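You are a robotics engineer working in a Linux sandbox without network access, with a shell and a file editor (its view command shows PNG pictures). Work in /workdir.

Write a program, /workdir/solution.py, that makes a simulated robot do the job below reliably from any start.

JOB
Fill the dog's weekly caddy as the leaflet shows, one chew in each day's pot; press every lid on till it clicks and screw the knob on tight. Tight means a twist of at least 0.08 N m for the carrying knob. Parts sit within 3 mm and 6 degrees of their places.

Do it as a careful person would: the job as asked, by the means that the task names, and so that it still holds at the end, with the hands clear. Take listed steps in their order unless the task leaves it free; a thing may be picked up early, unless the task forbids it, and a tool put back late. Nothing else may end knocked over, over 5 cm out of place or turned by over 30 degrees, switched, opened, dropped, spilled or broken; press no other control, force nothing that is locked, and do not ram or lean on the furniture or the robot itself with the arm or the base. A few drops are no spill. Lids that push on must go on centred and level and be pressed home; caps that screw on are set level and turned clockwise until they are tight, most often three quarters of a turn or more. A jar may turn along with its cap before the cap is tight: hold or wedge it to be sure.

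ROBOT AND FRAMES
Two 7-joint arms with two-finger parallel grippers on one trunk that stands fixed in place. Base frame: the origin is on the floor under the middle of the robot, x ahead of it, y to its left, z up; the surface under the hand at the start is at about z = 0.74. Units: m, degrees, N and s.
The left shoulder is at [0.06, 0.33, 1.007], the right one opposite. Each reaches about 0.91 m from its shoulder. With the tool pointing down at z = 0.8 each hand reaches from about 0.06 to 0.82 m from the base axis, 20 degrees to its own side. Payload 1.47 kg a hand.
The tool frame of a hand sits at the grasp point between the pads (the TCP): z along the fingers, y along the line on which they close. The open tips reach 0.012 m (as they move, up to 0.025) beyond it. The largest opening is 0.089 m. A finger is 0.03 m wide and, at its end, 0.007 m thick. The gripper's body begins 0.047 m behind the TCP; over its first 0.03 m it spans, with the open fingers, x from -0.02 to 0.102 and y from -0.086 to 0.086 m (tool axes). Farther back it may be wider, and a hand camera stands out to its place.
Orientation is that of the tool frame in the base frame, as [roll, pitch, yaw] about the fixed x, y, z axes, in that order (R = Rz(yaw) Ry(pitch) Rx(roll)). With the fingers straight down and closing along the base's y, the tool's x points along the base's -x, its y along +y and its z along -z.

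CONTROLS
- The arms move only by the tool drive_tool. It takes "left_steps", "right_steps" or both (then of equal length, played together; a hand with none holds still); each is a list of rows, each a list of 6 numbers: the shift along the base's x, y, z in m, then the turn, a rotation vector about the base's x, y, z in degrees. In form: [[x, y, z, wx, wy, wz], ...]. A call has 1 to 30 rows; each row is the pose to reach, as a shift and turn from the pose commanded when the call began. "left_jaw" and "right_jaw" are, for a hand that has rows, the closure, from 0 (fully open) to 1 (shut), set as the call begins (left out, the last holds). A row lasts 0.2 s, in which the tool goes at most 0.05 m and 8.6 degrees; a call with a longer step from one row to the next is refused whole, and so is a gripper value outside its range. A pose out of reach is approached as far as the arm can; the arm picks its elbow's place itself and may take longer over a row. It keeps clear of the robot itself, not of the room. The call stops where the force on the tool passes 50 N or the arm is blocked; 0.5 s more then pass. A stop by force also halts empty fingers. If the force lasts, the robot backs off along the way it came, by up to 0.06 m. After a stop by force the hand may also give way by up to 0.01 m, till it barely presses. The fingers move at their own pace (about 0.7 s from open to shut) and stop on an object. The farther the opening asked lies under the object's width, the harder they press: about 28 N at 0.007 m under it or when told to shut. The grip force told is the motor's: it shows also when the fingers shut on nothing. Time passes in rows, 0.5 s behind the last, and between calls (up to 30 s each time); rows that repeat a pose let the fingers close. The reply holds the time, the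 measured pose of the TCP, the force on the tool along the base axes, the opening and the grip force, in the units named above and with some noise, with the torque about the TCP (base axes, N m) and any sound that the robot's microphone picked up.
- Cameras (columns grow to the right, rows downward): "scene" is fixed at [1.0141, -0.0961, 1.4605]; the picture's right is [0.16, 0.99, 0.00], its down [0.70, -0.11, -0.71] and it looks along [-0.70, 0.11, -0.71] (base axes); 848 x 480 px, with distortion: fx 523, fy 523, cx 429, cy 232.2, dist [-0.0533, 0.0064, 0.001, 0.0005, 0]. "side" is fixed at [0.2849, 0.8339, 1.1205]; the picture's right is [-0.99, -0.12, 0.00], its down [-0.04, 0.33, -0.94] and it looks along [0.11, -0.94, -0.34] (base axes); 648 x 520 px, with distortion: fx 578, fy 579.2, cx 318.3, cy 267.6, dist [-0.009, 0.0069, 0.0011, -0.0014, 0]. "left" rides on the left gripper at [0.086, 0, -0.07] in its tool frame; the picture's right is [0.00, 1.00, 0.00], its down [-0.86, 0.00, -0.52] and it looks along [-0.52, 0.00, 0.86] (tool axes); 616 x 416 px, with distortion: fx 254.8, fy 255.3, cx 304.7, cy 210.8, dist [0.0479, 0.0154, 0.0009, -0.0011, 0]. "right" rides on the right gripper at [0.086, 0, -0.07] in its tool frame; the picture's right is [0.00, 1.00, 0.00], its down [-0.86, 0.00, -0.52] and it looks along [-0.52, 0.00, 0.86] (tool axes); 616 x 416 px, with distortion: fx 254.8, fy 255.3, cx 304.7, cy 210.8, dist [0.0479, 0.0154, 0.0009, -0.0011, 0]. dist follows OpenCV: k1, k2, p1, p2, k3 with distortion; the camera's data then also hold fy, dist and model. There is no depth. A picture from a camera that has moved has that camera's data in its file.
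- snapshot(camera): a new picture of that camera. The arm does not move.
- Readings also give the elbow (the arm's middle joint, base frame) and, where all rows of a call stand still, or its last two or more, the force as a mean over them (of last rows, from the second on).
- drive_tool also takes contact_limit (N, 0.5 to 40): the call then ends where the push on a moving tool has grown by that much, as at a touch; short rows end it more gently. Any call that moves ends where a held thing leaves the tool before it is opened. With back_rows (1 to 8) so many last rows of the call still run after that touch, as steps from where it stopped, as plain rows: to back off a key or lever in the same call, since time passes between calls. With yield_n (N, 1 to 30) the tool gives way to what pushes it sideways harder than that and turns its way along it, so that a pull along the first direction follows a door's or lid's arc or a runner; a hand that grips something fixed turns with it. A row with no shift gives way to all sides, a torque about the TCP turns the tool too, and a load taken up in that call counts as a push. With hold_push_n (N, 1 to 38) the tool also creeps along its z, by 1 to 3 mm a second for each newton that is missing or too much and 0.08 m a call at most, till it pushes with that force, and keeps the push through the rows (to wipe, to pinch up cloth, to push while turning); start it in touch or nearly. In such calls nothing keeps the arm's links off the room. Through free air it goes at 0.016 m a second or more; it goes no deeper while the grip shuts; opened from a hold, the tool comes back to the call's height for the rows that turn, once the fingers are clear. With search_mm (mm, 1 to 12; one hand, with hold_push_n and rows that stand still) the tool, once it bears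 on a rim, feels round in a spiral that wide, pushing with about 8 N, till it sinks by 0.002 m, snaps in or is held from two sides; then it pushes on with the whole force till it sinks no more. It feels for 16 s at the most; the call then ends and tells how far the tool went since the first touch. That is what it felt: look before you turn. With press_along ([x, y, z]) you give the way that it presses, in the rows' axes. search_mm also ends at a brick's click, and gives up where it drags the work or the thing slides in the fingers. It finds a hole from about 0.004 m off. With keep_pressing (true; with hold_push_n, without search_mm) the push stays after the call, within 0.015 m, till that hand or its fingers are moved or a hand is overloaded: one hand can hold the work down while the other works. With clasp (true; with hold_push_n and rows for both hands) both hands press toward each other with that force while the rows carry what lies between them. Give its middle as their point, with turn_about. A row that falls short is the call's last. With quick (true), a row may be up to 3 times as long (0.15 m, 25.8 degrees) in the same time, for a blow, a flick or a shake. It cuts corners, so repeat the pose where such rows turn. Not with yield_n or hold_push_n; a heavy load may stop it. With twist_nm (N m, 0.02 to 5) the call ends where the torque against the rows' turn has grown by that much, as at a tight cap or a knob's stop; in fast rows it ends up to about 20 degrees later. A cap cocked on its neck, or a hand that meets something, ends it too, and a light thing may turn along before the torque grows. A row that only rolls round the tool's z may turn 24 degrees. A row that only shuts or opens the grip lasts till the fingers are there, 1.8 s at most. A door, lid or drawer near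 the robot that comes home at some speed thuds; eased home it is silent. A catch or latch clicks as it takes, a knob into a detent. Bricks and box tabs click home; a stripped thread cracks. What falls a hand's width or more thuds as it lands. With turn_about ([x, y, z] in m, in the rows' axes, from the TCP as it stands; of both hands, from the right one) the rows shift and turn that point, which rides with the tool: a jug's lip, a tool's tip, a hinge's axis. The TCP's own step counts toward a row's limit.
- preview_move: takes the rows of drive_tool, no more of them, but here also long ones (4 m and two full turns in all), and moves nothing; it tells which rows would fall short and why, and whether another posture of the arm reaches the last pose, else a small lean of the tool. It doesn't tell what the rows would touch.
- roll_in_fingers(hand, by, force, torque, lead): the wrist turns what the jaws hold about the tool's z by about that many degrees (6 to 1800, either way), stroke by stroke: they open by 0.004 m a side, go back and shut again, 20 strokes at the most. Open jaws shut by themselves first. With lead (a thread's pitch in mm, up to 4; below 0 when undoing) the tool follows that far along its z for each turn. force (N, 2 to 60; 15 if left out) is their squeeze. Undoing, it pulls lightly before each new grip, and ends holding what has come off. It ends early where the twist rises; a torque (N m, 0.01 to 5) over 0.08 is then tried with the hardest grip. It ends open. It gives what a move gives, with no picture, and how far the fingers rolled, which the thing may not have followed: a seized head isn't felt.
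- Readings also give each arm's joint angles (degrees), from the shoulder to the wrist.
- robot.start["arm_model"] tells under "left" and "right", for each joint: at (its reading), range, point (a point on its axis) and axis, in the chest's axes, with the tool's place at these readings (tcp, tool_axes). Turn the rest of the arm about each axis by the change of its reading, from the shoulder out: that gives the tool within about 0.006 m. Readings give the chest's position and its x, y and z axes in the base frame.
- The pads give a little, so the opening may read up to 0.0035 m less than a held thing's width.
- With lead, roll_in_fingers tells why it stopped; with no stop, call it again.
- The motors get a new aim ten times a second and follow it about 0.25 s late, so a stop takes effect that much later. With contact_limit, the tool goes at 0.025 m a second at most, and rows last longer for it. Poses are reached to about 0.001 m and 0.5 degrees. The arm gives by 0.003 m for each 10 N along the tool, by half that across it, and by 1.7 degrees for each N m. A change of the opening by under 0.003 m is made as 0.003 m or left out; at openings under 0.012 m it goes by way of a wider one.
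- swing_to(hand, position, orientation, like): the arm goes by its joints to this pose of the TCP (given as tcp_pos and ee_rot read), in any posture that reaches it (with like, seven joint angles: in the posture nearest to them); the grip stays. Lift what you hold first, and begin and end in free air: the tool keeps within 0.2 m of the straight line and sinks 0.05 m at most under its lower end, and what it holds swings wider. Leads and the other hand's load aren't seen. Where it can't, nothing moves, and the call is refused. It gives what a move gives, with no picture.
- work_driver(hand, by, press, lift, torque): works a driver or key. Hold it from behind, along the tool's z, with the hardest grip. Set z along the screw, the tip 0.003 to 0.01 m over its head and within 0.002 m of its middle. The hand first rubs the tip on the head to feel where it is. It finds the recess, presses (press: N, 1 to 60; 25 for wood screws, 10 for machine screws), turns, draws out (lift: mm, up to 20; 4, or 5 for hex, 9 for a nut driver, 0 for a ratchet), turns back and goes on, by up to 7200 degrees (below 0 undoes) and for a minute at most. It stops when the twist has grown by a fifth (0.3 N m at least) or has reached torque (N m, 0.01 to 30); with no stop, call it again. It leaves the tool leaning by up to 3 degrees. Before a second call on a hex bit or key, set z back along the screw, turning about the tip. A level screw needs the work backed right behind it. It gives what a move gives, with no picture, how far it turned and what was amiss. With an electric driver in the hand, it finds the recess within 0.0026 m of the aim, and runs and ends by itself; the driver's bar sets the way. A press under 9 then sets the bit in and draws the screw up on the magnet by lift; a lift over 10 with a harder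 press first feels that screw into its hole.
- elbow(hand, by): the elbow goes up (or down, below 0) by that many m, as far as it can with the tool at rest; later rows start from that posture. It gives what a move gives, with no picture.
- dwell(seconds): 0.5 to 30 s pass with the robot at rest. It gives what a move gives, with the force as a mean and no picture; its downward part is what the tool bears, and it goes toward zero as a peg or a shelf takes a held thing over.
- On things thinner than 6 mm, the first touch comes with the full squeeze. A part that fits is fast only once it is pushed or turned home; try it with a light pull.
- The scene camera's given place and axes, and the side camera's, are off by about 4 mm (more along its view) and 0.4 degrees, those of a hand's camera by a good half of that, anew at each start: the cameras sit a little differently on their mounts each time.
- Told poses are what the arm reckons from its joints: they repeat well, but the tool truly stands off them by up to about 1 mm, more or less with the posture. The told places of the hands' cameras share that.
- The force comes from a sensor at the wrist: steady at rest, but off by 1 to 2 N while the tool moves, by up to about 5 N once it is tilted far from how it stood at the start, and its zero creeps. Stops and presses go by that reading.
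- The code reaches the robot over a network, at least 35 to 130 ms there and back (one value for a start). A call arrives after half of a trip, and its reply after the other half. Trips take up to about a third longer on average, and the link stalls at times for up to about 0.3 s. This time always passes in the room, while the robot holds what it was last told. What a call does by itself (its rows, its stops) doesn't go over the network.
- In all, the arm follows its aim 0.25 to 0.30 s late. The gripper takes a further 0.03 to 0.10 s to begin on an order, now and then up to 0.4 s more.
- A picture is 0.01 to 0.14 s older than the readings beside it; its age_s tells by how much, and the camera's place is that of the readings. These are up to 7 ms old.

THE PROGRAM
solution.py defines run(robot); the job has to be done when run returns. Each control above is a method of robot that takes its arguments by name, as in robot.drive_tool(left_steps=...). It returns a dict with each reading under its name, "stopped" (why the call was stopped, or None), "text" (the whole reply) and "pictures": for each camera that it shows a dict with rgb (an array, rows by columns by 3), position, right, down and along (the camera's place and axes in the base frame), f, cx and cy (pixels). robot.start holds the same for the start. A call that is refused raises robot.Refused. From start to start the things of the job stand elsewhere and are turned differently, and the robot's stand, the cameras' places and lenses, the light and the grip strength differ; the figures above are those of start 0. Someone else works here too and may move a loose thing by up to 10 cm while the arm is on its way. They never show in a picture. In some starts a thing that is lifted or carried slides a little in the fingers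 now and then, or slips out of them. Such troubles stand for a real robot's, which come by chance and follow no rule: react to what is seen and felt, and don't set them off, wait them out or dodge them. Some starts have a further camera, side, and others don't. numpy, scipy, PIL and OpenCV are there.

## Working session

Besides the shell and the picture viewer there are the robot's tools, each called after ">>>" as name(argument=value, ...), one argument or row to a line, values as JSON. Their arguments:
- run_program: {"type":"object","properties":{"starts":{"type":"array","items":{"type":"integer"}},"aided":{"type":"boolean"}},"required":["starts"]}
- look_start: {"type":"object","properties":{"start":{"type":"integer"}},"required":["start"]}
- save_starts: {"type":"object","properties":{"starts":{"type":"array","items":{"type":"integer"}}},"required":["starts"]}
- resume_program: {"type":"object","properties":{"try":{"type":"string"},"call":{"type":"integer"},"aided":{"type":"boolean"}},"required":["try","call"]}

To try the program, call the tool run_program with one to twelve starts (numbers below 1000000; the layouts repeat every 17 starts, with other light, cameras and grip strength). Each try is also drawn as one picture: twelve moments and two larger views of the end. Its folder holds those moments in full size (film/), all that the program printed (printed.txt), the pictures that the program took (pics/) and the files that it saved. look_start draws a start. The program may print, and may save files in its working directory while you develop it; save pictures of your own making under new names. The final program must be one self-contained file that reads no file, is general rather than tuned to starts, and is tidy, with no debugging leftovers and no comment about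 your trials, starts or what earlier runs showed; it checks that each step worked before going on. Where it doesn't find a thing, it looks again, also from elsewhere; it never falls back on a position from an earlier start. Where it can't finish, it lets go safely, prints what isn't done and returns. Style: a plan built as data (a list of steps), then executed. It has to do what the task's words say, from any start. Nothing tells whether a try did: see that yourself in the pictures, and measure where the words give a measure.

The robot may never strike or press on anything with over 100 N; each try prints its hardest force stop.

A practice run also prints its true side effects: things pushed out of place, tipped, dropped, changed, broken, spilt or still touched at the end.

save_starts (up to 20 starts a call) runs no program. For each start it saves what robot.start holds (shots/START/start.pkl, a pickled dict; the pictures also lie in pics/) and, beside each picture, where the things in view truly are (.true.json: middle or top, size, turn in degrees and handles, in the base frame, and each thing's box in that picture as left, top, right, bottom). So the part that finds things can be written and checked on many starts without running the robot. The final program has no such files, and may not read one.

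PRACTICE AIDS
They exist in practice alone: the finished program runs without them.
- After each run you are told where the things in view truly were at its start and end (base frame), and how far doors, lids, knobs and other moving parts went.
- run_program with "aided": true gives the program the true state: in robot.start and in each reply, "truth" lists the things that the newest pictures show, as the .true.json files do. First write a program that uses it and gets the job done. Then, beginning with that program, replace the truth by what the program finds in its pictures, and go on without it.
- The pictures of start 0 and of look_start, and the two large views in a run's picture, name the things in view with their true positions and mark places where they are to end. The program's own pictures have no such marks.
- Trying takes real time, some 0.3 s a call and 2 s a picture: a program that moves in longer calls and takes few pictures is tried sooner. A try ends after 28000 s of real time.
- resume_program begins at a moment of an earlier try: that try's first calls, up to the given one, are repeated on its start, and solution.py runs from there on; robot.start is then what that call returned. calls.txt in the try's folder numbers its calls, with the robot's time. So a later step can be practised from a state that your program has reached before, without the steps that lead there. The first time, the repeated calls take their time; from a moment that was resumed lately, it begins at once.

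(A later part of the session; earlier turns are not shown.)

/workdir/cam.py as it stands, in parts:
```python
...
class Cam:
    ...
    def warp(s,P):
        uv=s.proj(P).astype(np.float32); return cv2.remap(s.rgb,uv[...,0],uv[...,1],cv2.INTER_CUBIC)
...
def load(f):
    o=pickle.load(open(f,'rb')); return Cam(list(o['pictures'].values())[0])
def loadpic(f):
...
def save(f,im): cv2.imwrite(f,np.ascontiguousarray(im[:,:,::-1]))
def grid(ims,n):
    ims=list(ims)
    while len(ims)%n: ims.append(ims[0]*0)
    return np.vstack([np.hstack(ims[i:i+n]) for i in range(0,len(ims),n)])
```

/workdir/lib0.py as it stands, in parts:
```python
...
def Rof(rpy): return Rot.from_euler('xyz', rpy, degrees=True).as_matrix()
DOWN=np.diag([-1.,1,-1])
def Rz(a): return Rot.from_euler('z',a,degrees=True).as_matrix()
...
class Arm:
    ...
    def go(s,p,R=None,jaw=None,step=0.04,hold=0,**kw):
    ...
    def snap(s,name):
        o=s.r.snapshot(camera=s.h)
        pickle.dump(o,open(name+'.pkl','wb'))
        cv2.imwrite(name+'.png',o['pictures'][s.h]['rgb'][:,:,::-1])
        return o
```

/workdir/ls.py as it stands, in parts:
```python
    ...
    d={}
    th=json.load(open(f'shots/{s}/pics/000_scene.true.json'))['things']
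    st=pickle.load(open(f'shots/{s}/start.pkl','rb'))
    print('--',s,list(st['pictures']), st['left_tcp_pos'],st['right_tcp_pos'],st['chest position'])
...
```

View /workdir/v/a.png

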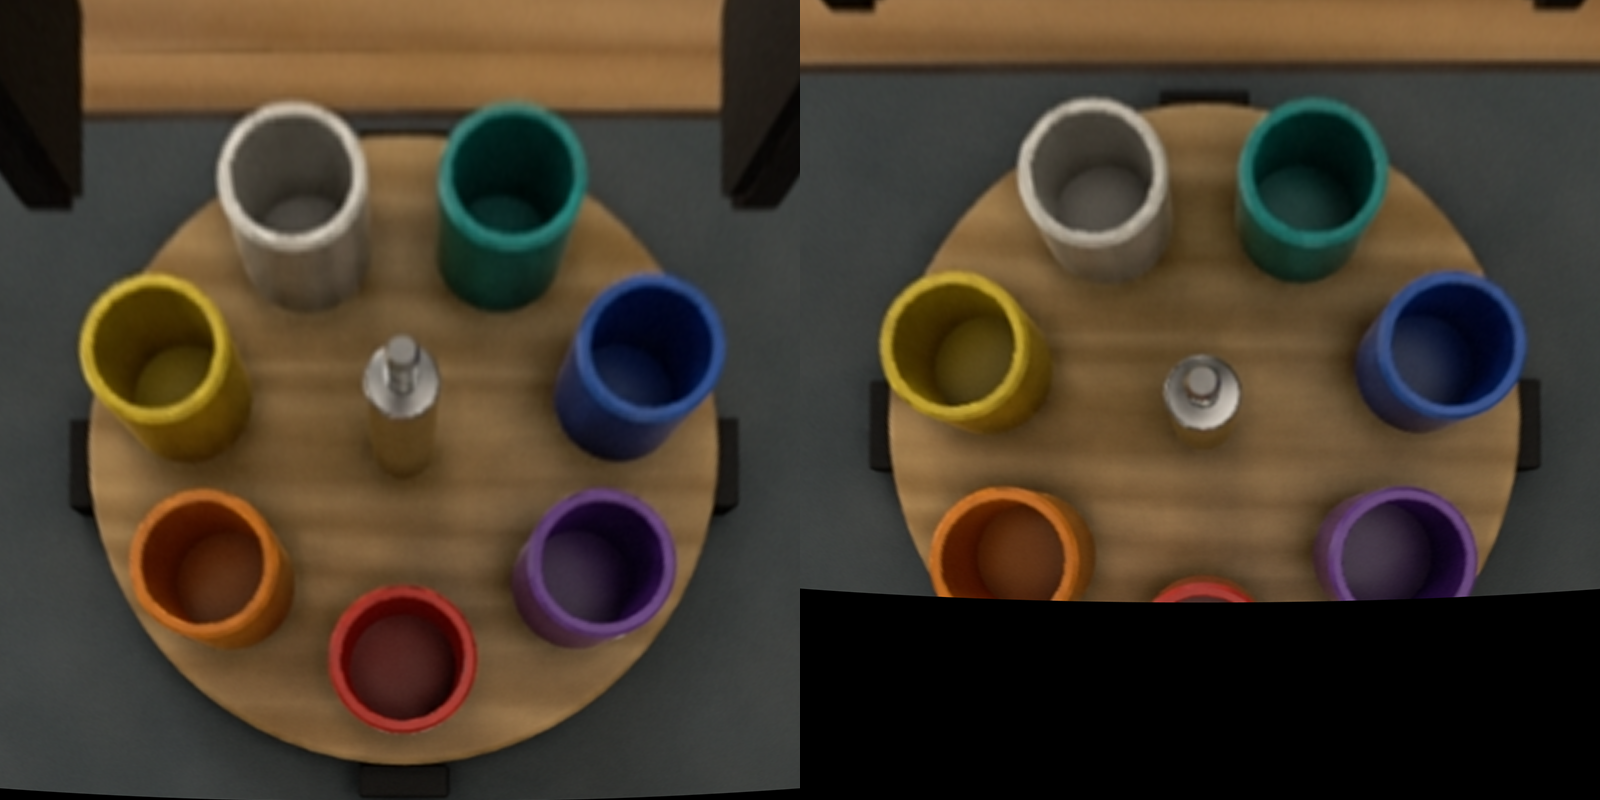

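```bash
cd /workdir; cat > leaf.py <<'E'
from cam import *
import json
ims=[]
for s in range(17):
    st=pickle.load(open(f'shots/{s}/start.pkl','rb'))
    th=json.load(open(f'shots/{s}/pics/000_scene.true.json'))['things']
    c=[t for t in th if 'caddy' in t['name']][0]; cc=np.array(c['centre'])
    if 'board' in c['name']: cc[0]+=0.04
    best=None
    off=np.array([cc[0]-0.495,cc[1]-0.03,0])
    A=np.array([0.7086,0.2069,0.742])+off;B=np.array([0.6743,-0.2147,0.742])+off; up=np.array([0.8286,-0.2201,1.0103])-np.array([0.6743,-0.2147,0.742])
    a,b=np.meshgrid(np.linspace(-0.1,1.1,600),np.linspace(1.0,0.35,250))
    P=A+a[...,None]*(B-A)+b[...,None]*up
    n=np.cross(B-A,up); n/=np.linalg.norm(n)
    sc=[]
    for k in ('scene','side'):
        cm=Cam(st['pictures'][k]); d=cm.pos-P.mean((0,1)); im=cm.warp(P)
        g=im.mean(2)
        sc.append((abs(d@n)*(d@n>0)/np.linalg.norm(d)**3*cm.K[0,0]**2*((g>0).mean())**4,im))
    im=max(sc,key=lambda x:x[0])[1].copy(); cv2.putText(im,str(s),(5,30),0,1,(255,0,0),2); ims.append(im)
save('v/a.png',grid(ims,3))
E
python3 leaf.py
```

```text
(no output)
```

View /workdir/v/a.png

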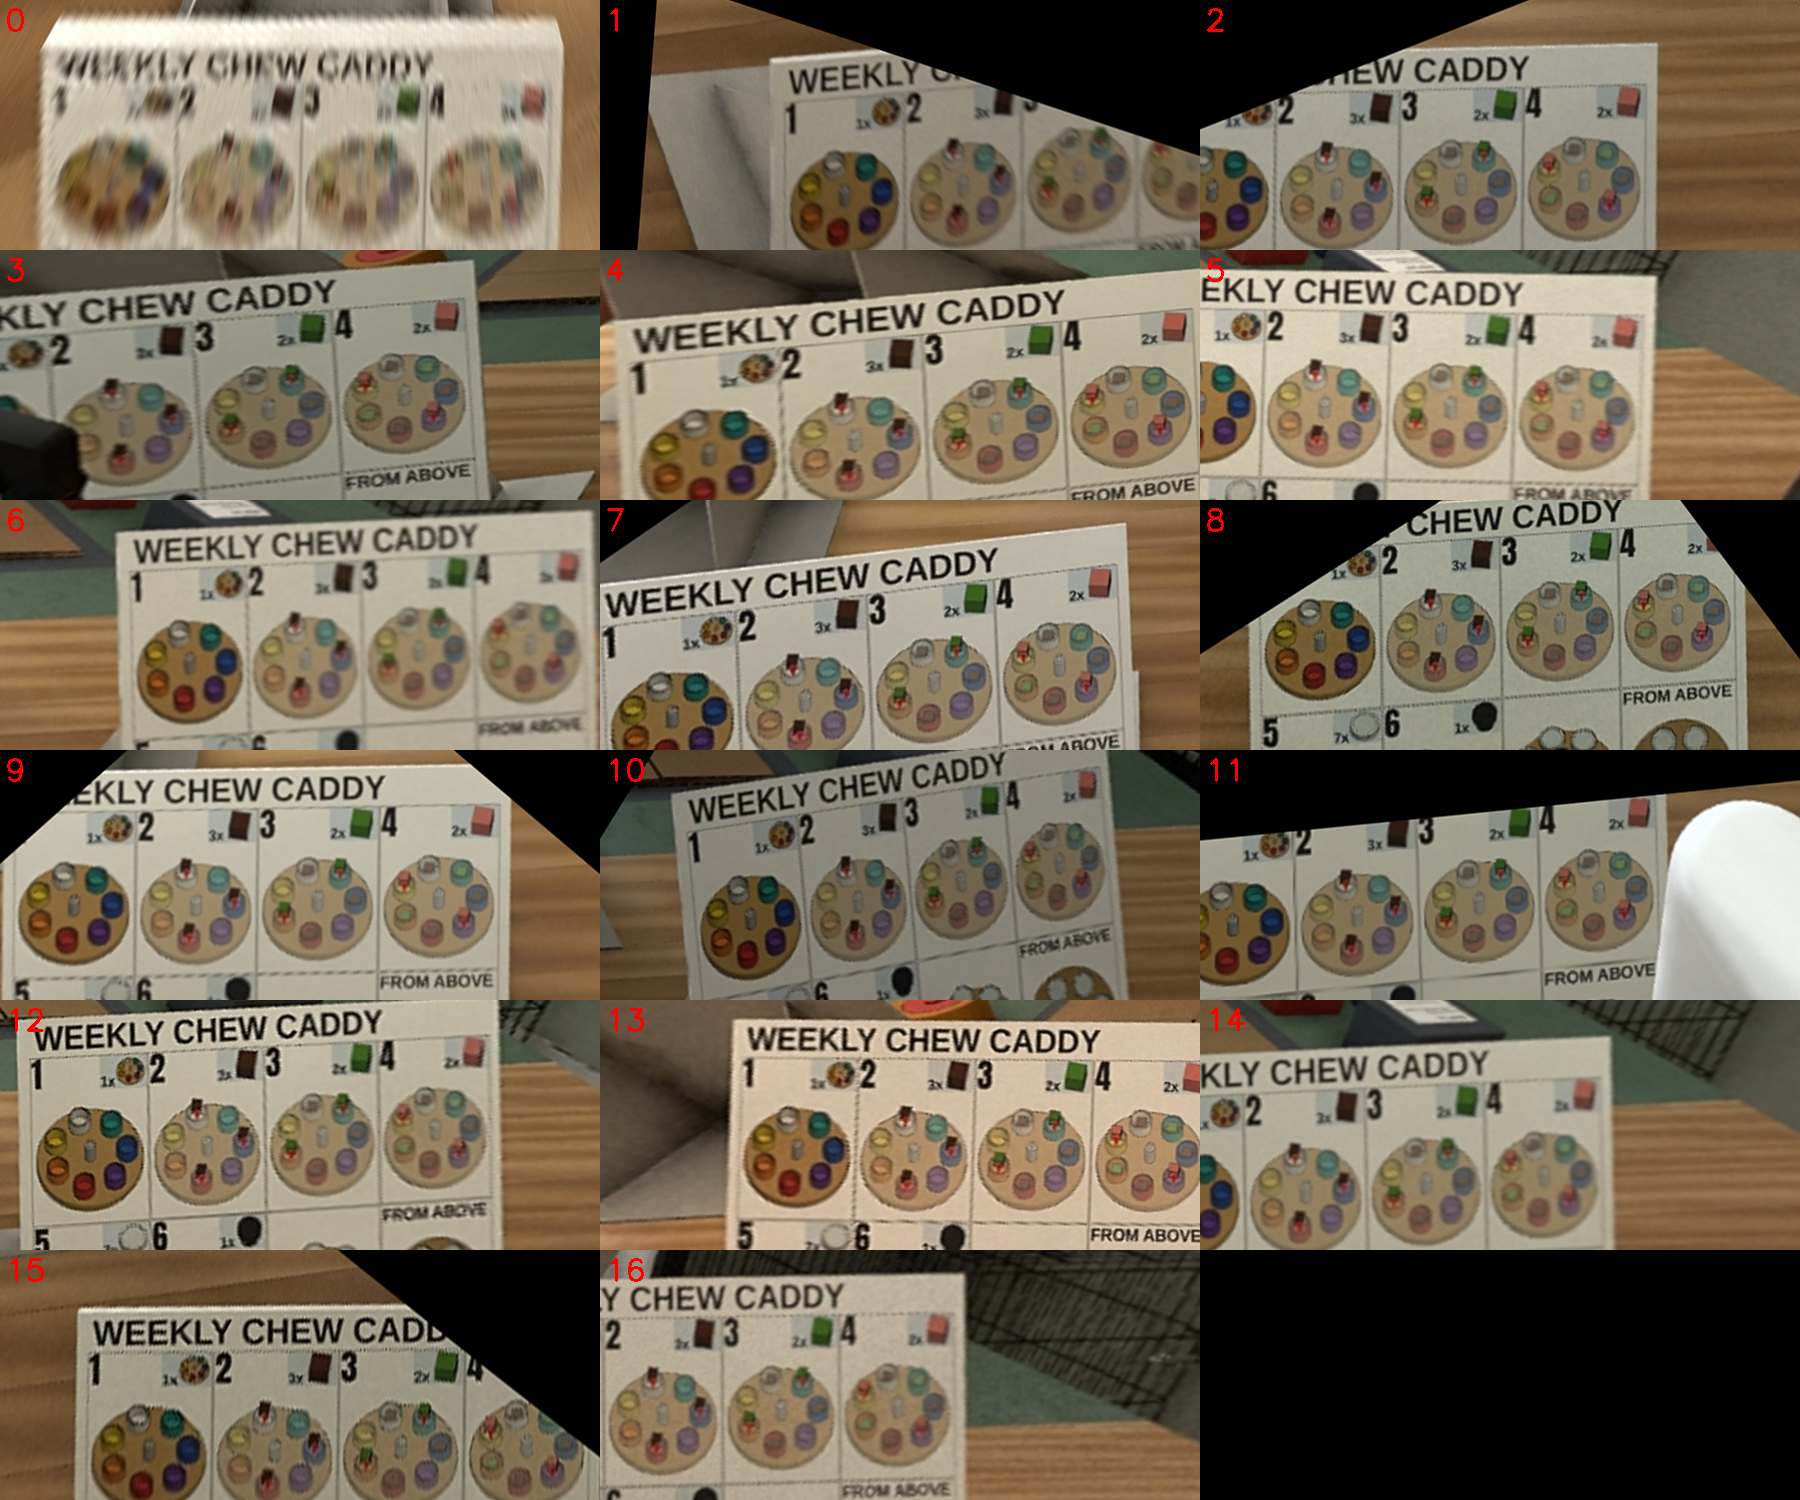

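```bash
cd /workdir
cat lib0.py > solution.py; cat >> solution.py <<'E'
def show(t,o,h):
    print(t,'t',o['time'],'p',o[h+'_tcp_pos'],'F',o[h+'_force'],'T',o[h+'_torque'],'w',o[h+'_grip_width'],'g',o[h+'_grasp_force'],o['stopped'],[l for l in o['text'].split('\n') if not l.startswith(('left','right','chest','time'))], [k for k in o if not k.startswith(('left','right','chest','time','text','stopped','pictures'))])
def run(robot):
    L=Arm(robot,'left'); R=Arm(robot,'right')
    C=np.array([0.495,0.03])
    def pot(k): a=np.radians(180-k*360/7); return C+0.0635*np.array([np.cos(a),np.sin(a)])
    R.go([0.35,-0.35,1.03])
    for j in (0.2,0.4,0.5,0.6,0.7,0.8,0.9,0.65):
        o=L.go(L.p,jaw=j); show(j,o,'left')
    for (x,y,yaw),k,dep in (((0.369,0.194,-26),0,0.006),((0.355,0.233,16),1,0.0045)):
        L.go([x,y,0.85],Rz(yaw)@DOWN,jaw=0.65)
        L.go([x,y,0.769-dep+0.025])
        for j in (0.78,0.82):
            show('grip%g'%j,L.go(L.p,jaw=j,hold=2),'left')
        L.go([x,y,0.85]); L.go([*pot(k),0.85],DOWN); L.snap(f'held{k}')
        show('down',L.go([*pot(k),0.7925+0.026],step=0.01),'left')
        show('open',L.go(L.p,jaw=0.72,hold=1),'left')
        L.go([*pot(k),0.87]); 
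    L.go([0.52,0.05,0.87],jaw=0); L.snap('chews')
    L.go([0.45,0.3,0.9])
    for (x,y),k,off in (((0.446,-0.139),6,0),((0.563,-0.188),5,0.0015)):
        R.go([x,y,0.85],DOWN,jaw=0.3)
        R.go([x,y,0.7545+0.0234])
        show('grip',R.go(R.p,jaw=0.58,hold=3),'right')
        R.go([x,y,0.85]); P=pot(k)+[off,0]
        R.go([*P,0.85],Rz(180-k*360/7+90)@DOWN); R.snap(f'lid{k}')
        R.go([*P,0.825],step=0.02)
        for z in np.arange(0.823,0.802,-0.0015):
            o=R.go([*P,z],hold=1); show('z%.4f'%z,o,'right')
            if o['right_force'][2]>35: break
        R.snap(f'lidon{k}')
        show('open',R.go(R.p,jaw=0.35,hold=2),'right')
        R.go([*P,0.87]);
    R.snap('lidsafter')
    R.go([0.35,-0.3,0.95],DOWN)
    L.go([0.522,0.253,0.85],DOWN,jaw=0.4)
    L.go([0.522,0.253,0.768+0.0244])
    show('grip',L.go(L.p,jaw=0.75,hold=3),'left')
    L.go([0.522,0.253,0.88]); L.go([*C,0.88]); L.snap('knobheld')
    show('touch',L.go([*C,0.83],step=0.005,contact_limit=4),'left'); L.snap('knobtouch')
    for i in range(3):
        o=robot.roll_in_fingers(hand='left',by=360,force=20,torque=0.12,lead=1.25); show('roll',o,'left')
    L.snap('knobend')
E
```

```text
(no output)
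```

>>> run_program(
  starts=[0],
)

```text
start 0: the program ran to its end; ended at 184 s after 94 calls; force stops 0; side effects: none; picture: runs/003_start0/film.png
truly, at the start (base frame, m): joint chew middle [0.369, -0.041, 0.76], turned -76.0 degrees; probiotic chew middle [0.355, 0.233, 0.76], turned 16.0 degrees; salmon chew middle [0.459, 0.323, 0.76], turned 117.0 degrees; joint chew middle [0.369, 0.194, 0.76], turned -116.0 degrees; probiotic chew middle [0.552, 0.197, 0.76], turned 98.0 degrees; joint chew middle [0.342, 0.332, 0.76], turned 69.0 degrees; salmon chew middle [0.28, -0.008, 0.749], turned 96.0 degrees; window lid middle [0.297, -0.267, 0.758], turned -113.0 degrees; window lid middle [0.48, -0.285, 0.758], turned 24.0 degrees; window lid middle [0.289, 0.048, 0.755], turned -92.0 degrees; window lid middle [0.366, -0.267, 0.758], turned -177.0 degrees; window lid middle [0.563, -0.188, 0.758], turned 177.0 degrees; window lid middle [0.446, -0.139, 0.758], turned 102.0 degrees; window lid middle [0.288, -0.099, 0.755], turned -133.0 degrees; carrying knob middle [0.522, 0.253, 0.767], turned 82.0 degrees; weekly chew caddy middle [0.495, 0.03, 0.783], turned -90.0 degrees
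truly, at the end (base frame, m): joint chew middle [0.369, -0.041, 0.76], turned -76.0 degrees; probiotic chew middle [0.456, 0.079, 0.778], turned 4.0 degrees; salmon chew middle [0.459, 0.323, 0.76], turned 117.0 degrees; joint chew middle [0.434, 0.032, 0.778], turned -88.0 degrees; probiotic chew middle [0.552, 0.197, 0.76], turned 98.0 degrees; joint chew middle [0.342, 0.332, 0.76], turned 69.0 degrees; salmon chew middle [0.28, -0.008, 0.749], turned 96.0 degrees; window lid middle [0.297, -0.267, 0.758], turned -113.0 degrees; window lid middle [0.48, -0.285, 0.758], turned 24.0 degrees; window lid middle [0.288, 0.048, 0.755], turned -92.0 degrees; window lid middle [0.366, -0.267, 0.758], turned -177.0 degrees; window lid middle [0.51, -0.032, 0.792], turned -171.0 degrees; window lid middle [0.455, -0.02, 0.792], turned 64.0 degrees; window lid middle [0.288, -0.099, 0.755], turned -133.0 degrees; carrying knob middle [0.495, 0.031, 0.823], turned 81.0 degrees; weekly chew caddy middle [0.495, 0.031, 0.783], turned -90.0 degrees
41 g 22.2 None [] []
z0.8200 t 73.9 p [0.5102, -0.0321, 0.8203] F [-0.3, 0.2, -0.3] T [-0.04, -0.04, 0.0] w 0.0441 g 21.3 None [] []
z0.8185 t 74.9 p [0.5099, -0.032, 0.8183] F [-0.2, 0.3, -0.2] T [-0.06, -0.03, 0.0] w 0.0441 g 22.4 None [] []
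z0.8170 t 75.9 p [0.51, -0.0319, 0.8172] F [0.1, 0.3, -0.2] T [-0.06, 0.02, 0.0] w 0.0441 g 21.9 None [] []
z0.8155 t 76.9 p [0.51, -0.0319, 0.815] F [0.0, 0.4, -0.2] T [-0.06, 0.0, 0.01] w 0.0441 g 22.2 None [] []
z0.8140 t 77.8 p [0.5102, -0.0318, 0.8143] F [-0.2, 0.4, -0.3] T [-0.06, -0.03, 0.0] w 0.0441 g 22.3 None [] []
z0.8125 t 78.8 p [0.5101, -0.032, 0.8128] F [-0.3, 0.3, -0.2] T [-0.04, -0.04, 0.01] w 0.0441 g 21.8 None [] []
z0.8110 t 79.8 p [0.5103, -0.0317, 0.8122] F [0.0, 0.3, 2.4] T [-0.02, 0.01, 0.01] w 0.0441 g 22.0 None [] []
z0.8095 t 80.8 p [0.5104, -0.0317, 0.8121] F [-0.9, -0.1, 5.5] T [-0.02, 0.03, 0.01] w 0.0441 g 21.6 None [] []
z0.8080 t 81.8 p [0.5105, -0.0315, 0.8121] F [-2.3, -2.2, 8.1] T [-0.06, 0.03, 0.01] w 0.0441 g 22.0 None [] []
z0.8065 t 82.8 p [0.5106, -0.0315, 0.812] F [-2.2, -1.6, 9.4] T [-0.05, 0.06, 0.01] w 0.0441 g 22.7 None [] []
z0.8050 t 83.8 p [0.5107, -0.0314, 0.8119] F [-3.4, -2.6, 13.2] T [-0.1, 0.07, 0.01] w 0.0441 g 22.1 None [] []
z0.8035 t 84.7 p [0.5108, -0.0313, 0.8118] F [-4.0, -3.4, 15.1] T [-0.13, 0.1, 0.0] w 0.0441 g 21.9 None [] []
open t 86.6 p [0.5106, -0.0317, 0.8114] F [0.1, 0.3, -0.1] T [-0.05, 0.02, 0.01] w 0.0576 g 0.2 None [] []
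grip t 94.2 p [0.5223, 0.253, 0.7922] F [0.3, -0.1, 0.0] T [0.02, 0.02, 0.0] w 0.0333 g 27.2 None [] []
touch t 99.5 p [0.4961, 0.0296, 0.8517] F [-0.2, 0.1, 0.5] T [-0.01, -0.01, 0.01] w 0.0333 g 27.2 stopped in row 8 (left hand): the force on the tool changed by as much as was asked; the commanded pose now lies on the row's line, as far along as the tool got ["stopped in row 8 (left hand): the force on the tool changed by as much as was asked; the commanded pose now lies on the row's line, as far along as the tool got"] []
roll t 127.3 p [0.4954, 0.0297, 0.8512] F [0.1, -0.1, -0.1] T [0.02, 0.01, -0.01] w 0.0501 g 0.0 None ['fingers rolled: 360.0', 'strokes: 3'] ['fingers rolled', 'strokes']
roll t 155.8 p [0.4953, 0.0296, 0.8501] F [0.2, 0.0, -0.1] T [0.01, 0.03, 0.0] w 0.0501 g 0.1 None ['fingers rolled: 360.0', 'strokes: 3'] ['fingers rolled', 'strokes']
roll t 183.6 p [0.4951, 0.0301, 0.8497] F [0.0, 0.2, -0.1] T [-0.03, 0.01, 0.0] w 0.0501 g 0.1 None ['fingers rolled: 360.0', 'strokes: 3'] ['fingers rolled', 'strokes']
```

```bash
cd /workdir; cat runs/003_start0/printed.txt | cut -c1-330
```

```text
0.2 t 3.1 p [0.4767, 0.213, 1.0033] F [0.1, 0.2, 0.1] T [-0.02, 0.02, 0.0] w 0.0708 g 0.1 None [] []
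0.4 t 4.1 p [0.4767, 0.213, 1.0033] F [0.1, 0.0, 0.2] T [0.0, 0.01, 0.0] w 0.0528 g 0.1 None [] []
0.5 t 5.1 p [0.4767, 0.213, 1.0033] F [0.1, 0.2, 0.2] T [-0.02, 0.01, 0.01] w 0.0441 g 0.0 None [] []
0.6 t 6.1 p [0.4767, 0.213, 1.0033] F [0.1, 0.1, 0.3] T [-0.03, 0.01, 0.01] w 0.036 g 0.1 None [] []
0.7 t 7.1 p [0.4767, 0.213, 1.0033] F [-0.2, -0.1, 0.0] T [0.02, -0.02, 0.0] w 0.0267 g 0.0 None [] []
0.8 t 8.1 p [0.4767, 0.213, 1.0033] F [0.0, 0.2, 0.0] T [-0.03, 0.0, 0.0] w 0.018 g 0.1 None [] []
0.9 t 9.1 p [0.4767, 0.213, 1.0033] F [0.1, 0.1, 0.0] T [-0.01, 0.02, 0.0] w 0.0081 g 0.1 None [] []
0.65 t 10.1 p [0.4767, 0.213, 1.0033] F [0.0, 0.4, 0.2] T [-0.06, 0.01, 0.0] w 0.0312 g 0.1 None [] []
grip0.78 t 14.1 p [0.3695, 0.1938, 0.7882] F [0.0, -0.1, 0.1] T [0.01, 0.01, 0.0] w 0.0192 g 0.1 None [] []
grip0.82 t 15.8 p [0.3695, 0.1938, 0.7883] F [0.1, 0.0, 0.1] T [0.0, 0.01, 0.0] w 0.0171 g 17.1 None [] []
down t 19.9 p [0.4318, 0.0303, 0.8192] F [-0.2, 1.4, 3.6] T [0.01, 0.08, -0.01] w 0.0171 g 17.4 None [] []
open t 21.1 p [0.4322, 0.0308, 0.8191] F [-0.2, 1.2, 3.3] T [0.0, 0.05, -0.01] w 0.0252 g 0.1 None [] []
grip0.78 t 26.4 p [0.3553, 0.2329, 0.7892] F [0.2, 0.0, 0.2] T [-0.01, 0.05, 0.0] w 0.0192 g 0.0 None [] []
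grip0.82 t 27.5 p [0.3552, 0.2329, 0.7892] F [0.3, -0.2, 0.1] T [0.02, 0.05, 0.01] w 0.0171 g 1.7 None [] []
down t 31.6 p [0.4553, 0.0796, 0.8191] F [-0.7, 0.8, 2.6] T [0.0, 0.05, 0.0] w 0.0171 g 1.4 None [] []
open t 32.7 p [0.4557, 0.0801, 0.8189] F [-0.4, 1.5, 3.0] T [0.0, 0.02, 0.01] w 0.0249 g 0.1 None [] []
grip t 42.1 p [0.4458, -0.1386, 0.778] F [0.2, 0.1, 0.1] T [-0.01, 0.01, 0.0] w 0.0441 g 22.1 None [] []
z0.8230 t 46.7 p [0.4551, -0.0201, 0.8229] F [-0.1, 0.2, 0.1] T [-0.03, -0.01, 0.0] w 0.0441 g 21.8 None [] []
z0.8215 t 47.7 p [0.455, -0.0201, 0.8217] F [0.2, 0.2, 0.0] T [-0.04, 0.03, 0.02] w 0.0441 g 22.0 None [] []
z0.8200 t 48.6 p [0.4548, -0.0201, 0.8199] F [-0.1, 0.0, -0.2] T [0.0, -0.01, 0.0] w 0.0441 g 21.2 None [] []
z0.8185 t 49.6 p [0.4549, -0.02, 0.8186] F [0.2, 0.2, -0.2] T [-0.03, 0.03, 0.0] w 0.0441 g 21.3 None [] []
z0.8170 t 50.6 p [0.4551, -0.0199, 0.8165] F [0.1, 0.3, -0.2] T [-0.04, 0.01, 0.0] w 0.0441 g 21.4 None [] []
z0.8155 t 51.6 p [0.455, -0.0198, 0.8158] F [-0.2, 0.7, -0.1] T [-0.05, -0.01, 0.0] w 0.0441 g 22.4 None [] []
z0.8140 t 52.6 p [0.4551, -0.0199, 0.8145] F [-0.1, 0.4, -0.4] T [-0.04, 0.0, 0.0] w 0.0441 g 21.2 None [] []
z0.8125 t 53.6 p [0.455, -0.0198, 0.8124] F [-0.2, 0.5, -0.3] T [-0.03, -0.01, 0.0] w 0.0441 g 22.0 None [] []
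z0.8110 t 54.5 p [0.455, -0.0196, 0.8112] F [0.0, 0.4, -0.4] T [-0.02, 0.03, 0.0] w 0.0441 g 21.8 None [] []
z0.8095 t 55.5 p [0.4552, -0.0195, 0.8103] F [-0.1, 0.0, 2.3] T [-0.02, 0.03, 0.0] w 0.0441 g 21.2 None [] []
z0.8080 t 56.5 p [0.4553, -0.0192, 0.8102] F [-0.7, -0.6, 4.4] T [0.0, 0.06, 0.0] w 0.0441 g 21.8 None [] []
z0.8065 t 57.5 p [0.4553, -0.0191, 0.8101] F [-1.6, -1.0, 8.3] T [-0.01, 0.08, 0.0] w 0.0441 g 21.9 None [] []
z0.8050 t 58.5 p [0.4554, -0.019, 0.81] F [-2.2, -1.7, 10.5] T [-0.04, 0.09, 0.0] w 0.0441 g 21.8 None [] []
z0.8035 t 59.4 p [0.4555, -0.019, 0.8098] F [-3.0, -2.6, 12.7] T [-0.05, 0.1, 0.0] w 0.0441 g 21.4 None [] []
open t 61.7 p [0.4554, -0.0191, 0.8103] F [-0.1, 0.2, -0.3] T [-0.03, -0.02, 0.0] w 0.0579 g 0.0 None [] []
grip t 67.2 p [0.563, -0.188, 0.778] F [0.0, 0.3, -0.2] T [-0.05, -0.01, 0.0] w 0.0441 g 21.5 None [] []
z0.8230 t 72.0 p [0.5102, -0.0321, 0.8226] F [-0.1, 0.3, -0.4] T [-0.05, -0.02, 0.01] w 0.0441 g 22.6 None [] []
z0.8215 t 73.0 p [0.51, -0.0317, 0.8215] F [-0.3, 0.4, -0.1] T [-0.08, -0.05, 0.0] w 0.0441 g 22.2 None [] []
z0.8200 t 73.9 p [0.5102, -0.0321, 0.8203] F [-0.3, 0.2, -0.3] T [-0.04, -0.04, 0.0] w 0.0441 g 21.3 None [] []
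z0.8185 t 74.9 p [0.5099, -0.032, 0.8183] F [-0.2, 0.3, -0.2] T [-0.06, -0.03, 0.0] w 0.0441 g 22.4 None [] []
z0.8170 t 75.9 p [0.51, -0.0319, 0.8172] F [0.1, 0.3, -0.2] T [-0.06, 0.02, 0.0] w 0.0441 g 21.9 None [] []
z0.8155 t 76.9 p [0.51, -0.0319, 0.815] F [0.0, 0.4, -0.2] T [-0.06, 0.0, 0.01] w 0.0441 g 22.2 None [] []
z0.8140 t 77.8 p [0.5102, -0.0318, 0.8143] F [-0.2, 0.4, -0.3] T [-0.06, -0.03, 0.0] w 0.0441 g 22.3 None [] []
z0.8125 t 78.8 p [0.5101, -0.032, 0.8128] F [-0.3, 0.3, -0.2] T [-0.04, -0.04, 0.01] w 0.0441 g 21.8 None [] []
z0.8110 t 79.8 p [0.5103, -0.0317, 0.8122] F [0.0, 0.3, 2.4] T [-0.02, 0.01, 0.01] w 0.0441 g 22.0 None [] []
z0.8095 t 80.8 p [0.5104, -0.0317, 0.8121] F [-0.9, -0.1, 5.5] T [-0.02, 0.03, 0.01] w 0.0441 g 21.6 None [] []
z0.8080 t 81.8 p [0.5105, -0.0315, 0.8121] F [-2.3, -2.2, 8.1] T [-0.06, 0.03, 0.01] w 0.0441 g 22.0 None [] []
z0.8065 t 82.8 p [0.5106, -0.0315, 0.812] F [-2.2, -1.6, 9.4] T [-0.05, 0.06, 0.01] w 0.0441 g 22.7 None [] []
z0.8050 t 83.8 p [0.5107, -0.0314, 0.8119] F [-3.4, -2.6, 13.2] T [-0.1, 0.07, 0.01] w 0.0441 g 22.1 None [] []
z0.8035 t 84.7 p [0.5108, -0.0313, 0.8118] F [-4.0, -3.4, 15.1] T [-0.13, 0.1, 0.0] w 0.0441 g 21.9 None [] []
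open t 86.6 p [0.5106, -0.0317, 0.8114] F [0.1, 0.3, -0.1] T [-0.05, 0.02, 0.01] w 0.0576 g 0.2 None [] []
grip t 94.2 p [0.5223, 0.253, 0.7922] F [0.3, -0.1, 0.0] T [0.02, 0.02, 0.0] w 0.0333 g 27.2 None [] []
touch t 99.5 p [0.4961, 0.0296, 0.8517] F [-0.2, 0.1, 0.5] T [-0.01, -0.01, 0.01] w 0.0333 g 27.2 stopped in row 8 (left hand): the force on the tool changed by as much as was asked; the commanded pose now lies on the row's line, as far along as the tool got ["stopped in row 8 (left hand): the force on the tool changed by as muc
roll t 127.3 p [0.4954, 0.0297, 0.8512] F [0.1, -0.1, -0.1] T [0.02, 0.01, -0.01] w 0.0501 g 0.0 None ['fingers rolled: 360.0', 'strokes: 3'] ['fingers rolled', 'strokes']
roll t 155.8 p [0.4953, 0.0296, 0.8501] F [0.2, 0.0, -0.1] T [0.01, 0.03, 0.0] w 0.0501 g 0.1 None ['fingers rolled: 360.0', 'strokes: 3'] ['fingers rolled', 'strokes']
roll t 183.6 p [0.4951, 0.0301, 0.8497] F [0.0, 0.2, -0.1] T [-0.03, 0.01, 0.0] w 0.0501 g 0.1 None ['fingers rolled: 360.0', 'strokes: 3'] ['fingers rolled', 'strokes']
```

```bash
cd /workdir/runs/003_start0; python3 -c "
import cv2,numpy as np
n=['held0','chews','lid6','lidon6','lidon5','lidsafter','knobheld','knobtouch','knobend']
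ims=[cv2.imread(f'{i}.png')[60:360,130:490] for i in n]
ims=[cv2.resize(i,None,fx=1.6,fy=1.6,interpolation=cv2.INTER_CUBIC) for i in ims]
cv2.imwrite('/workdir/v/a.png',np.vstack([np.hstack(ims[i:i+3]) for i in (0,3,6)]))
"; tail -3 calls.txt
```

```text
92 155.8 s roll_in_fingers
93 183.6 s roll_in_fingers
94 183.6 s snapshot
```

View /workdir/v/a.png

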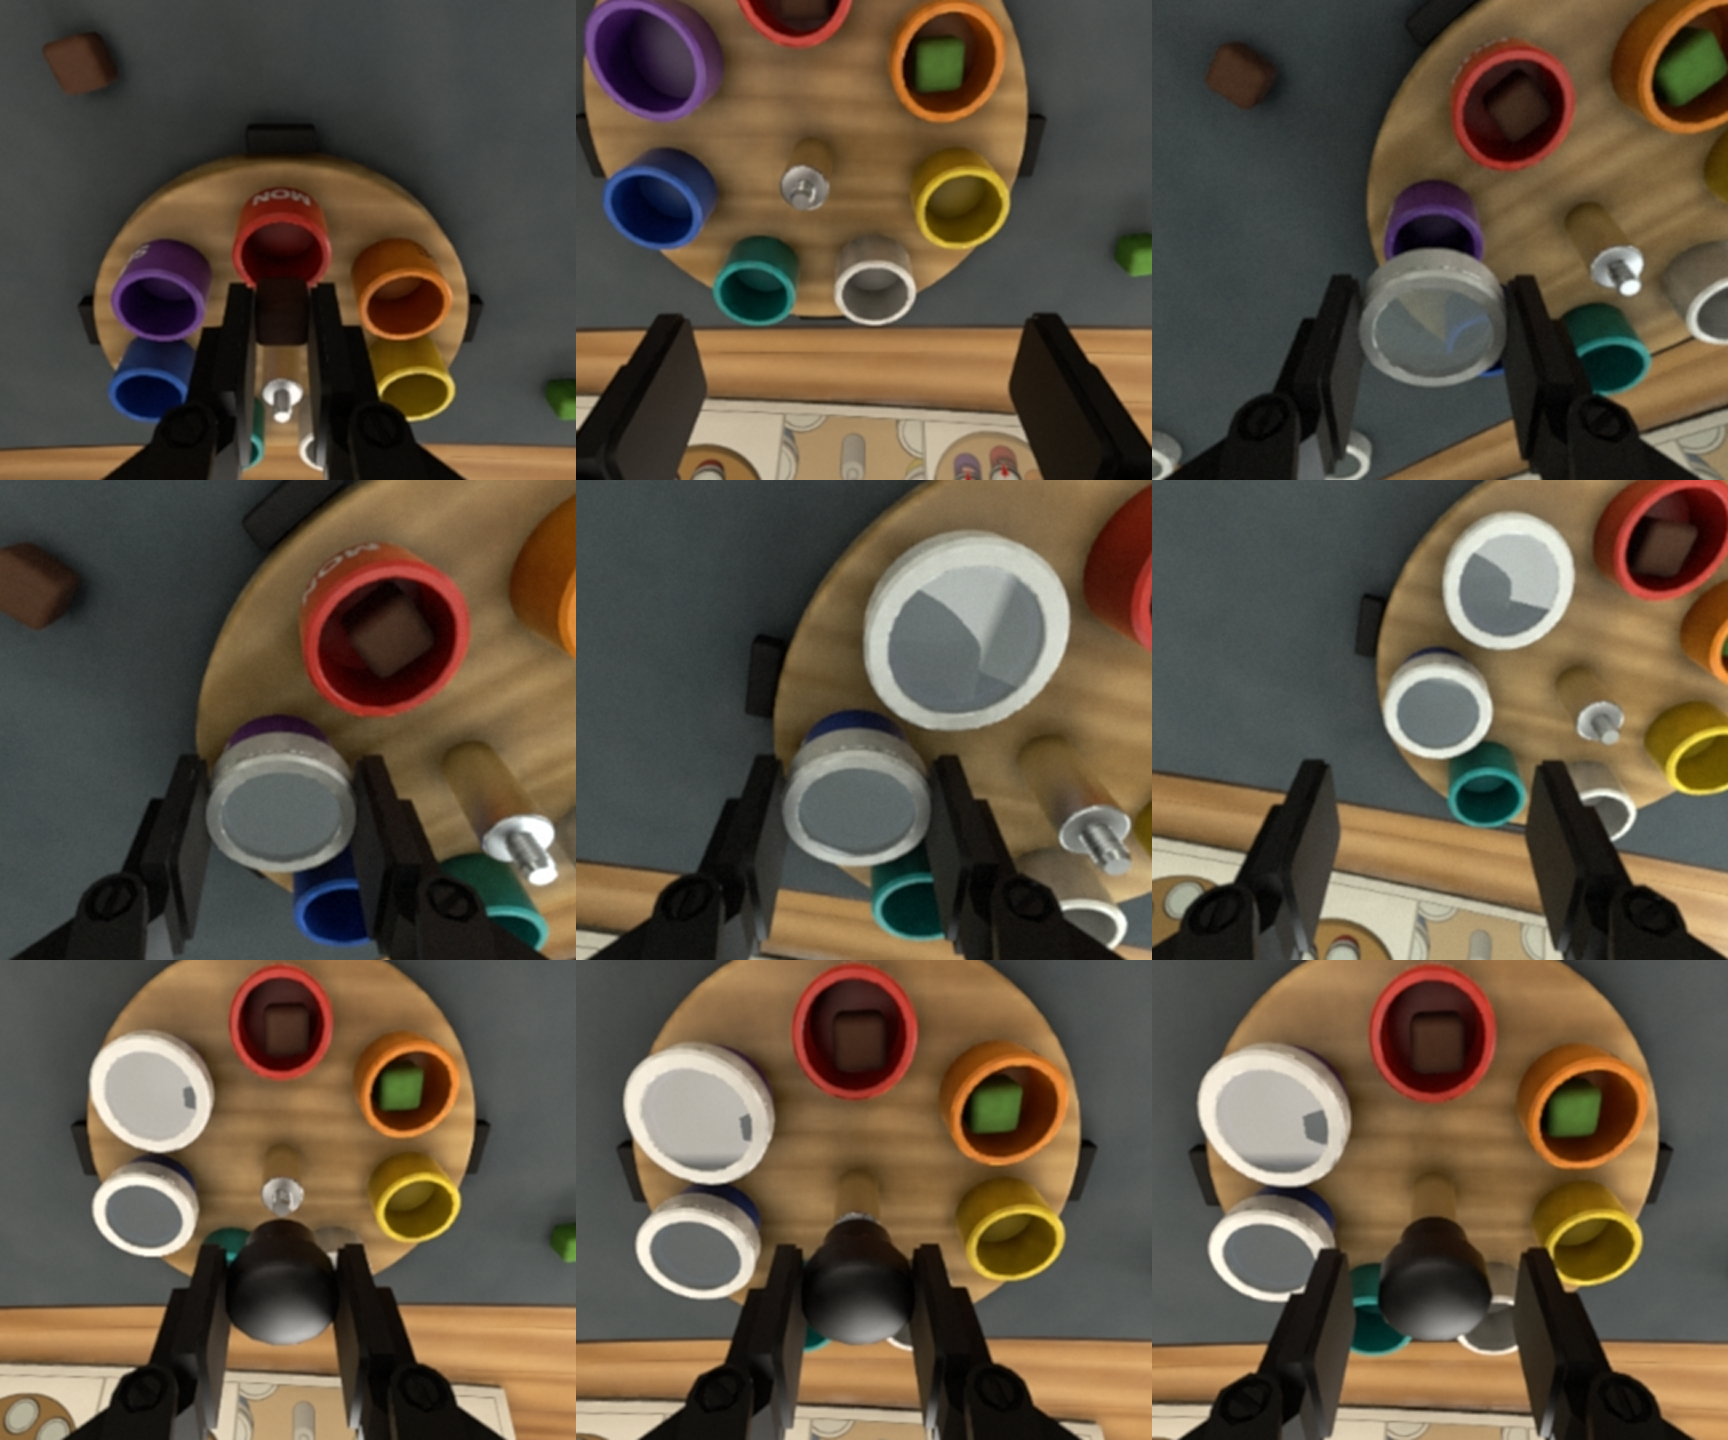

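```bash
cd /workdir; cat lib0.py > solution.py; cat >> solution.py <<'E'
def show(t,o,h):
    print(t,'t',o['time'],'p',o[h+'_tcp_pos'],'F',o[h+'_force'],'T',o[h+'_torque'],'w',o[h+'_grip_width'],'g',o[h+'_grasp_force'],[l for l in o['text'].split('\n') if not l.startswith(('left','right','chest','time'))], [k for k in o if not k.startswith(('left','right','chest','time','text','stopped','pictures'))])
def run(robot):
    print(robot.start.keys())
    robot.start=robot.dwell(seconds=0.5)
    L=Arm(robot,'left'); R=Arm(robot,'right')
    C=np.array([0.495,0.03])
    def pot(k): a=np.radians(180-k*360/7); return C+0.0635*np.array([np.cos(a),np.sin(a)])
    for i in range(6):
        o=robot.roll_in_fingers(hand='left',by=360,force=20,torque=0.12,lead=1.25); show('roll',o,'left')
        if o['fingers rolled']<350: break
    print(o['text'])
    L.p=np.array(o['left_tcp_pos']); L.R=Rof(o['left_ee_rot'])
    L.snap('knobend')
    L.go([*C,0.92]); L.go([0.45,0.3,0.92],DOWN)
    for k in (6,5):
        P=pot(k)
        R.go([*P,0.88],Rz(180-k*360/7+90)@DOWN,jaw=0.66)
        R.go([*P,0.828],step=0.02)
        for z in np.arange(0.824,0.795,-0.002):
            o=R.go([*P,z],hold=1); show('z%.4f'%z,o,'right')
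            if o['right_force'][2]>40: break
        R.go([*P,0.88]);
    R.snap('lidsafter')
E
```

```text
(no output)
```

>>> resume_program(
  try="003_start0",
  call=94,
)

```text
start 0: the program ran to its end; ended at 321 s after 42 calls; force stops 0; side effects: none; picture: runs/004_start0/film.png
truly, at the start (base frame, m): joint chew middle [0.369, -0.041, 0.76], turned -76.0 degrees; probiotic chew middle [0.355, 0.233, 0.76], turned 16.0 degrees; salmon chew middle [0.459, 0.323, 0.76], turned 117.0 degrees; joint chew middle [0.369, 0.194, 0.76], turned -116.0 degrees; probiotic chew middle [0.552, 0.197, 0.76], turned 98.0 degrees; joint chew middle [0.342, 0.332, 0.76], turned 69.0 degrees; salmon chew middle [0.28, -0.008, 0.749], turned 96.0 degrees; window lid middle [0.297, -0.267, 0.758], turned -113.0 degrees; window lid middle [0.48, -0.285, 0.758], turned 24.0 degrees; window lid middle [0.289, 0.048, 0.755], turned -92.0 degrees; window lid middle [0.366, -0.267, 0.758], turned -177.0 degrees; window lid middle [0.563, -0.188, 0.758], turned 177.0 degrees; window lid middle [0.446, -0.139, 0.758], turned 102.0 degrees; window lid middle [0.288, -0.099, 0.755], turned -133.0 degrees; carrying knob middle [0.522, 0.253, 0.767], turned 82.0 degrees; weekly chew caddy middle [0.495, 0.03, 0.783], turned -90.0 degrees
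truly, at the end (base frame, m): joint chew middle [0.369, -0.041, 0.76], turned -76.0 degrees; probiotic chew middle [0.457, 0.08, 0.778], turned 3.0 degrees; salmon chew middle [0.459, 0.323, 0.76], turned 117.0 degrees; joint chew middle [0.434, 0.033, 0.778], turned -88.0 degrees; probiotic chew middle [0.552, 0.197, 0.76], turned 98.0 degrees; joint chew middle [0.342, 0.332, 0.76], turned 69.0 degrees; salmon chew middle [0.28, -0.008, 0.749], turned 96.0 degrees; window lid middle [0.297, -0.267, 0.758], turned -113.0 degrees; window lid middle [0.48, -0.285, 0.758], turned 24.0 degrees; window lid middle [0.288, 0.049, 0.755], turned -92.0 degrees; window lid middle [0.366, -0.267, 0.758], turned -177.0 degrees; window lid middle [0.509, -0.031, 0.791], turned -171.0 degrees; window lid middle [0.455, -0.019, 0.791], turned 63.0 degrees; window lid middle [0.287, -0.099, 0.755], turned -133.0 degrees; carrying knob middle [0.495, 0.031, 0.819], turned 84.0 degrees; weekly chew caddy middle [0.495, 0.031, 0.783], turned -90.0 degrees
 [0.4563, -0.018, 0.8225] F [-1.5, -1.5, 15.8] T [-0.19, 0.13, 0.01] w 0.0309 g 2.8 [] []
z0.8120 t 290.7 p [0.4565, -0.0175, 0.8216] F [-3.2, -2.7, 21.4] T [-0.34, 0.24, -0.03] w 0.0291 g 7.6 ['heard: snap'] ['heard']
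z0.8100 t 292.2 p [0.4567, -0.0171, 0.8217] F [-3.4, -3.6, 23.8] T [-0.39, 0.36, -0.02] w 0.0285 g 4.0 [] []
z0.8080 t 293.1 p [0.4568, -0.0171, 0.8217] F [-3.7, -3.1, 25.8] T [-0.38, 0.37, -0.04] w 0.0285 g 4.1 [] []
z0.8060 t 294.2 p [0.4571, -0.0167, 0.8213] F [-4.5, -4.1, 29.8] T [-0.47, 0.46, -0.03] w 0.0288 g 4.7 [] []
z0.8040 t 295.1 p [0.4573, -0.0164, 0.8212] F [-5.5, -5.6, 34.2] T [-0.55, 0.55, -0.02] w 0.0291 g 6.0 [] []
z0.8020 t 296.1 p [0.4575, -0.0162, 0.8211] F [-6.4, -6.9, 38.7] T [-0.65, 0.63, -0.03] w 0.0297 g 7.0 [] []
z0.8000 t 297.8 p [0.4576, -0.0161, 0.8213] F [-6.7, -8.6, 43.5] T [-0.53, 0.56, 0.13] w 0.0291 g 10.6 [] []
z0.8240 t 303.1 p [0.5093, -0.0316, 0.8244] F [0.3, 0.6, -0.3] T [-0.08, 0.03, 0.0] w 0.0303 g 0.1 [] []
z0.8220 t 304.1 p [0.5094, -0.0316, 0.8233] F [0.1, 0.5, 2.0] T [-0.11, 0.02, 0.01] w 0.0303 g 0.0 [] []
z0.8200 t 305.0 p [0.5096, -0.0317, 0.8232] F [-0.1, 0.7, 5.3] T [-0.1, 0.03, 0.01] w 0.0303 g 0.1 [] []
z0.8180 t 306.0 p [0.5096, -0.0311, 0.823] F [-0.1, -0.9, 9.0] T [-0.18, 0.05, 0.0] w 0.0309 g 0.6 [] []
z0.8160 t 307.0 p [0.5098, -0.0307, 0.8227] F [-0.7, -0.8, 10.9] T [-0.2, 0.05, 0.0] w 0.0309 g 1.1 [] []
z0.8140 t 308.5 p [0.5097, -0.0305, 0.8212] F [-2.0, -0.2, 12.2] T [-0.19, 0.13, -0.02] w 0.0303 g 4.1 ['heard: snap'] ['heard']
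z0.8120 t 310.0 p [0.5099, -0.0297, 0.8217] F [-2.1, -1.1, 13.9] T [-0.25, 0.06, -0.03] w 0.0255 g 0.0 [] []
z0.8100 t 311.6 p [0.51, -0.0296, 0.8212] F [-2.8, -2.9, 18.3] T [-0.31, 0.13, -0.02] w 0.0285 g 3.6 [] []
z0.8080 t 312.6 p [0.5099, -0.0292, 0.8212] F [-5.8, -3.8, 23.4] T [-0.43, 0.19, -0.03] w 0.0279 g 3.2 [] []
z0.8060 t 313.7 p [0.51, -0.0292, 0.8212] F [-4.8, -3.6, 25.8] T [-0.42, 0.24, -0.02] w 0.0285 g 4.3 [] []
z0.8040 t 314.7 p [0.5101, -0.0291, 0.821] F [-5.0, -4.8, 32.3] T [-0.45, 0.14, -0.02] w 0.0288 g 5.0 [] []
z0.8020 t 315.6 p [0.5102, -0.0289, 0.821] F [-5.8, -5.5, 34.7] T [-0.5, 0.19, -0.01] w 0.0288 g 6.6 [] []
z0.8000 t 316.6 p [0.5103, -0.0288, 0.8209] F [-7.7, -6.8, 36.1] T [-0.62, 0.29, -0.02] w 0.0291 g 6.6 [] []
z0.7980 t 318.2 p [0.5113, -0.029, 0.8192] F [-6.6, -7.3, 37.4] T [-0.54, 0.32, -0.02] w 0.0333 g 10.4 [] []
z0.7960 t 319.7 p [0.5116, -0.0289, 0.819] F [-8.0, -9.9, 45.2] T [-0.59, 0.4, 0.03] w 0.0333 g 14.5 [] []
```

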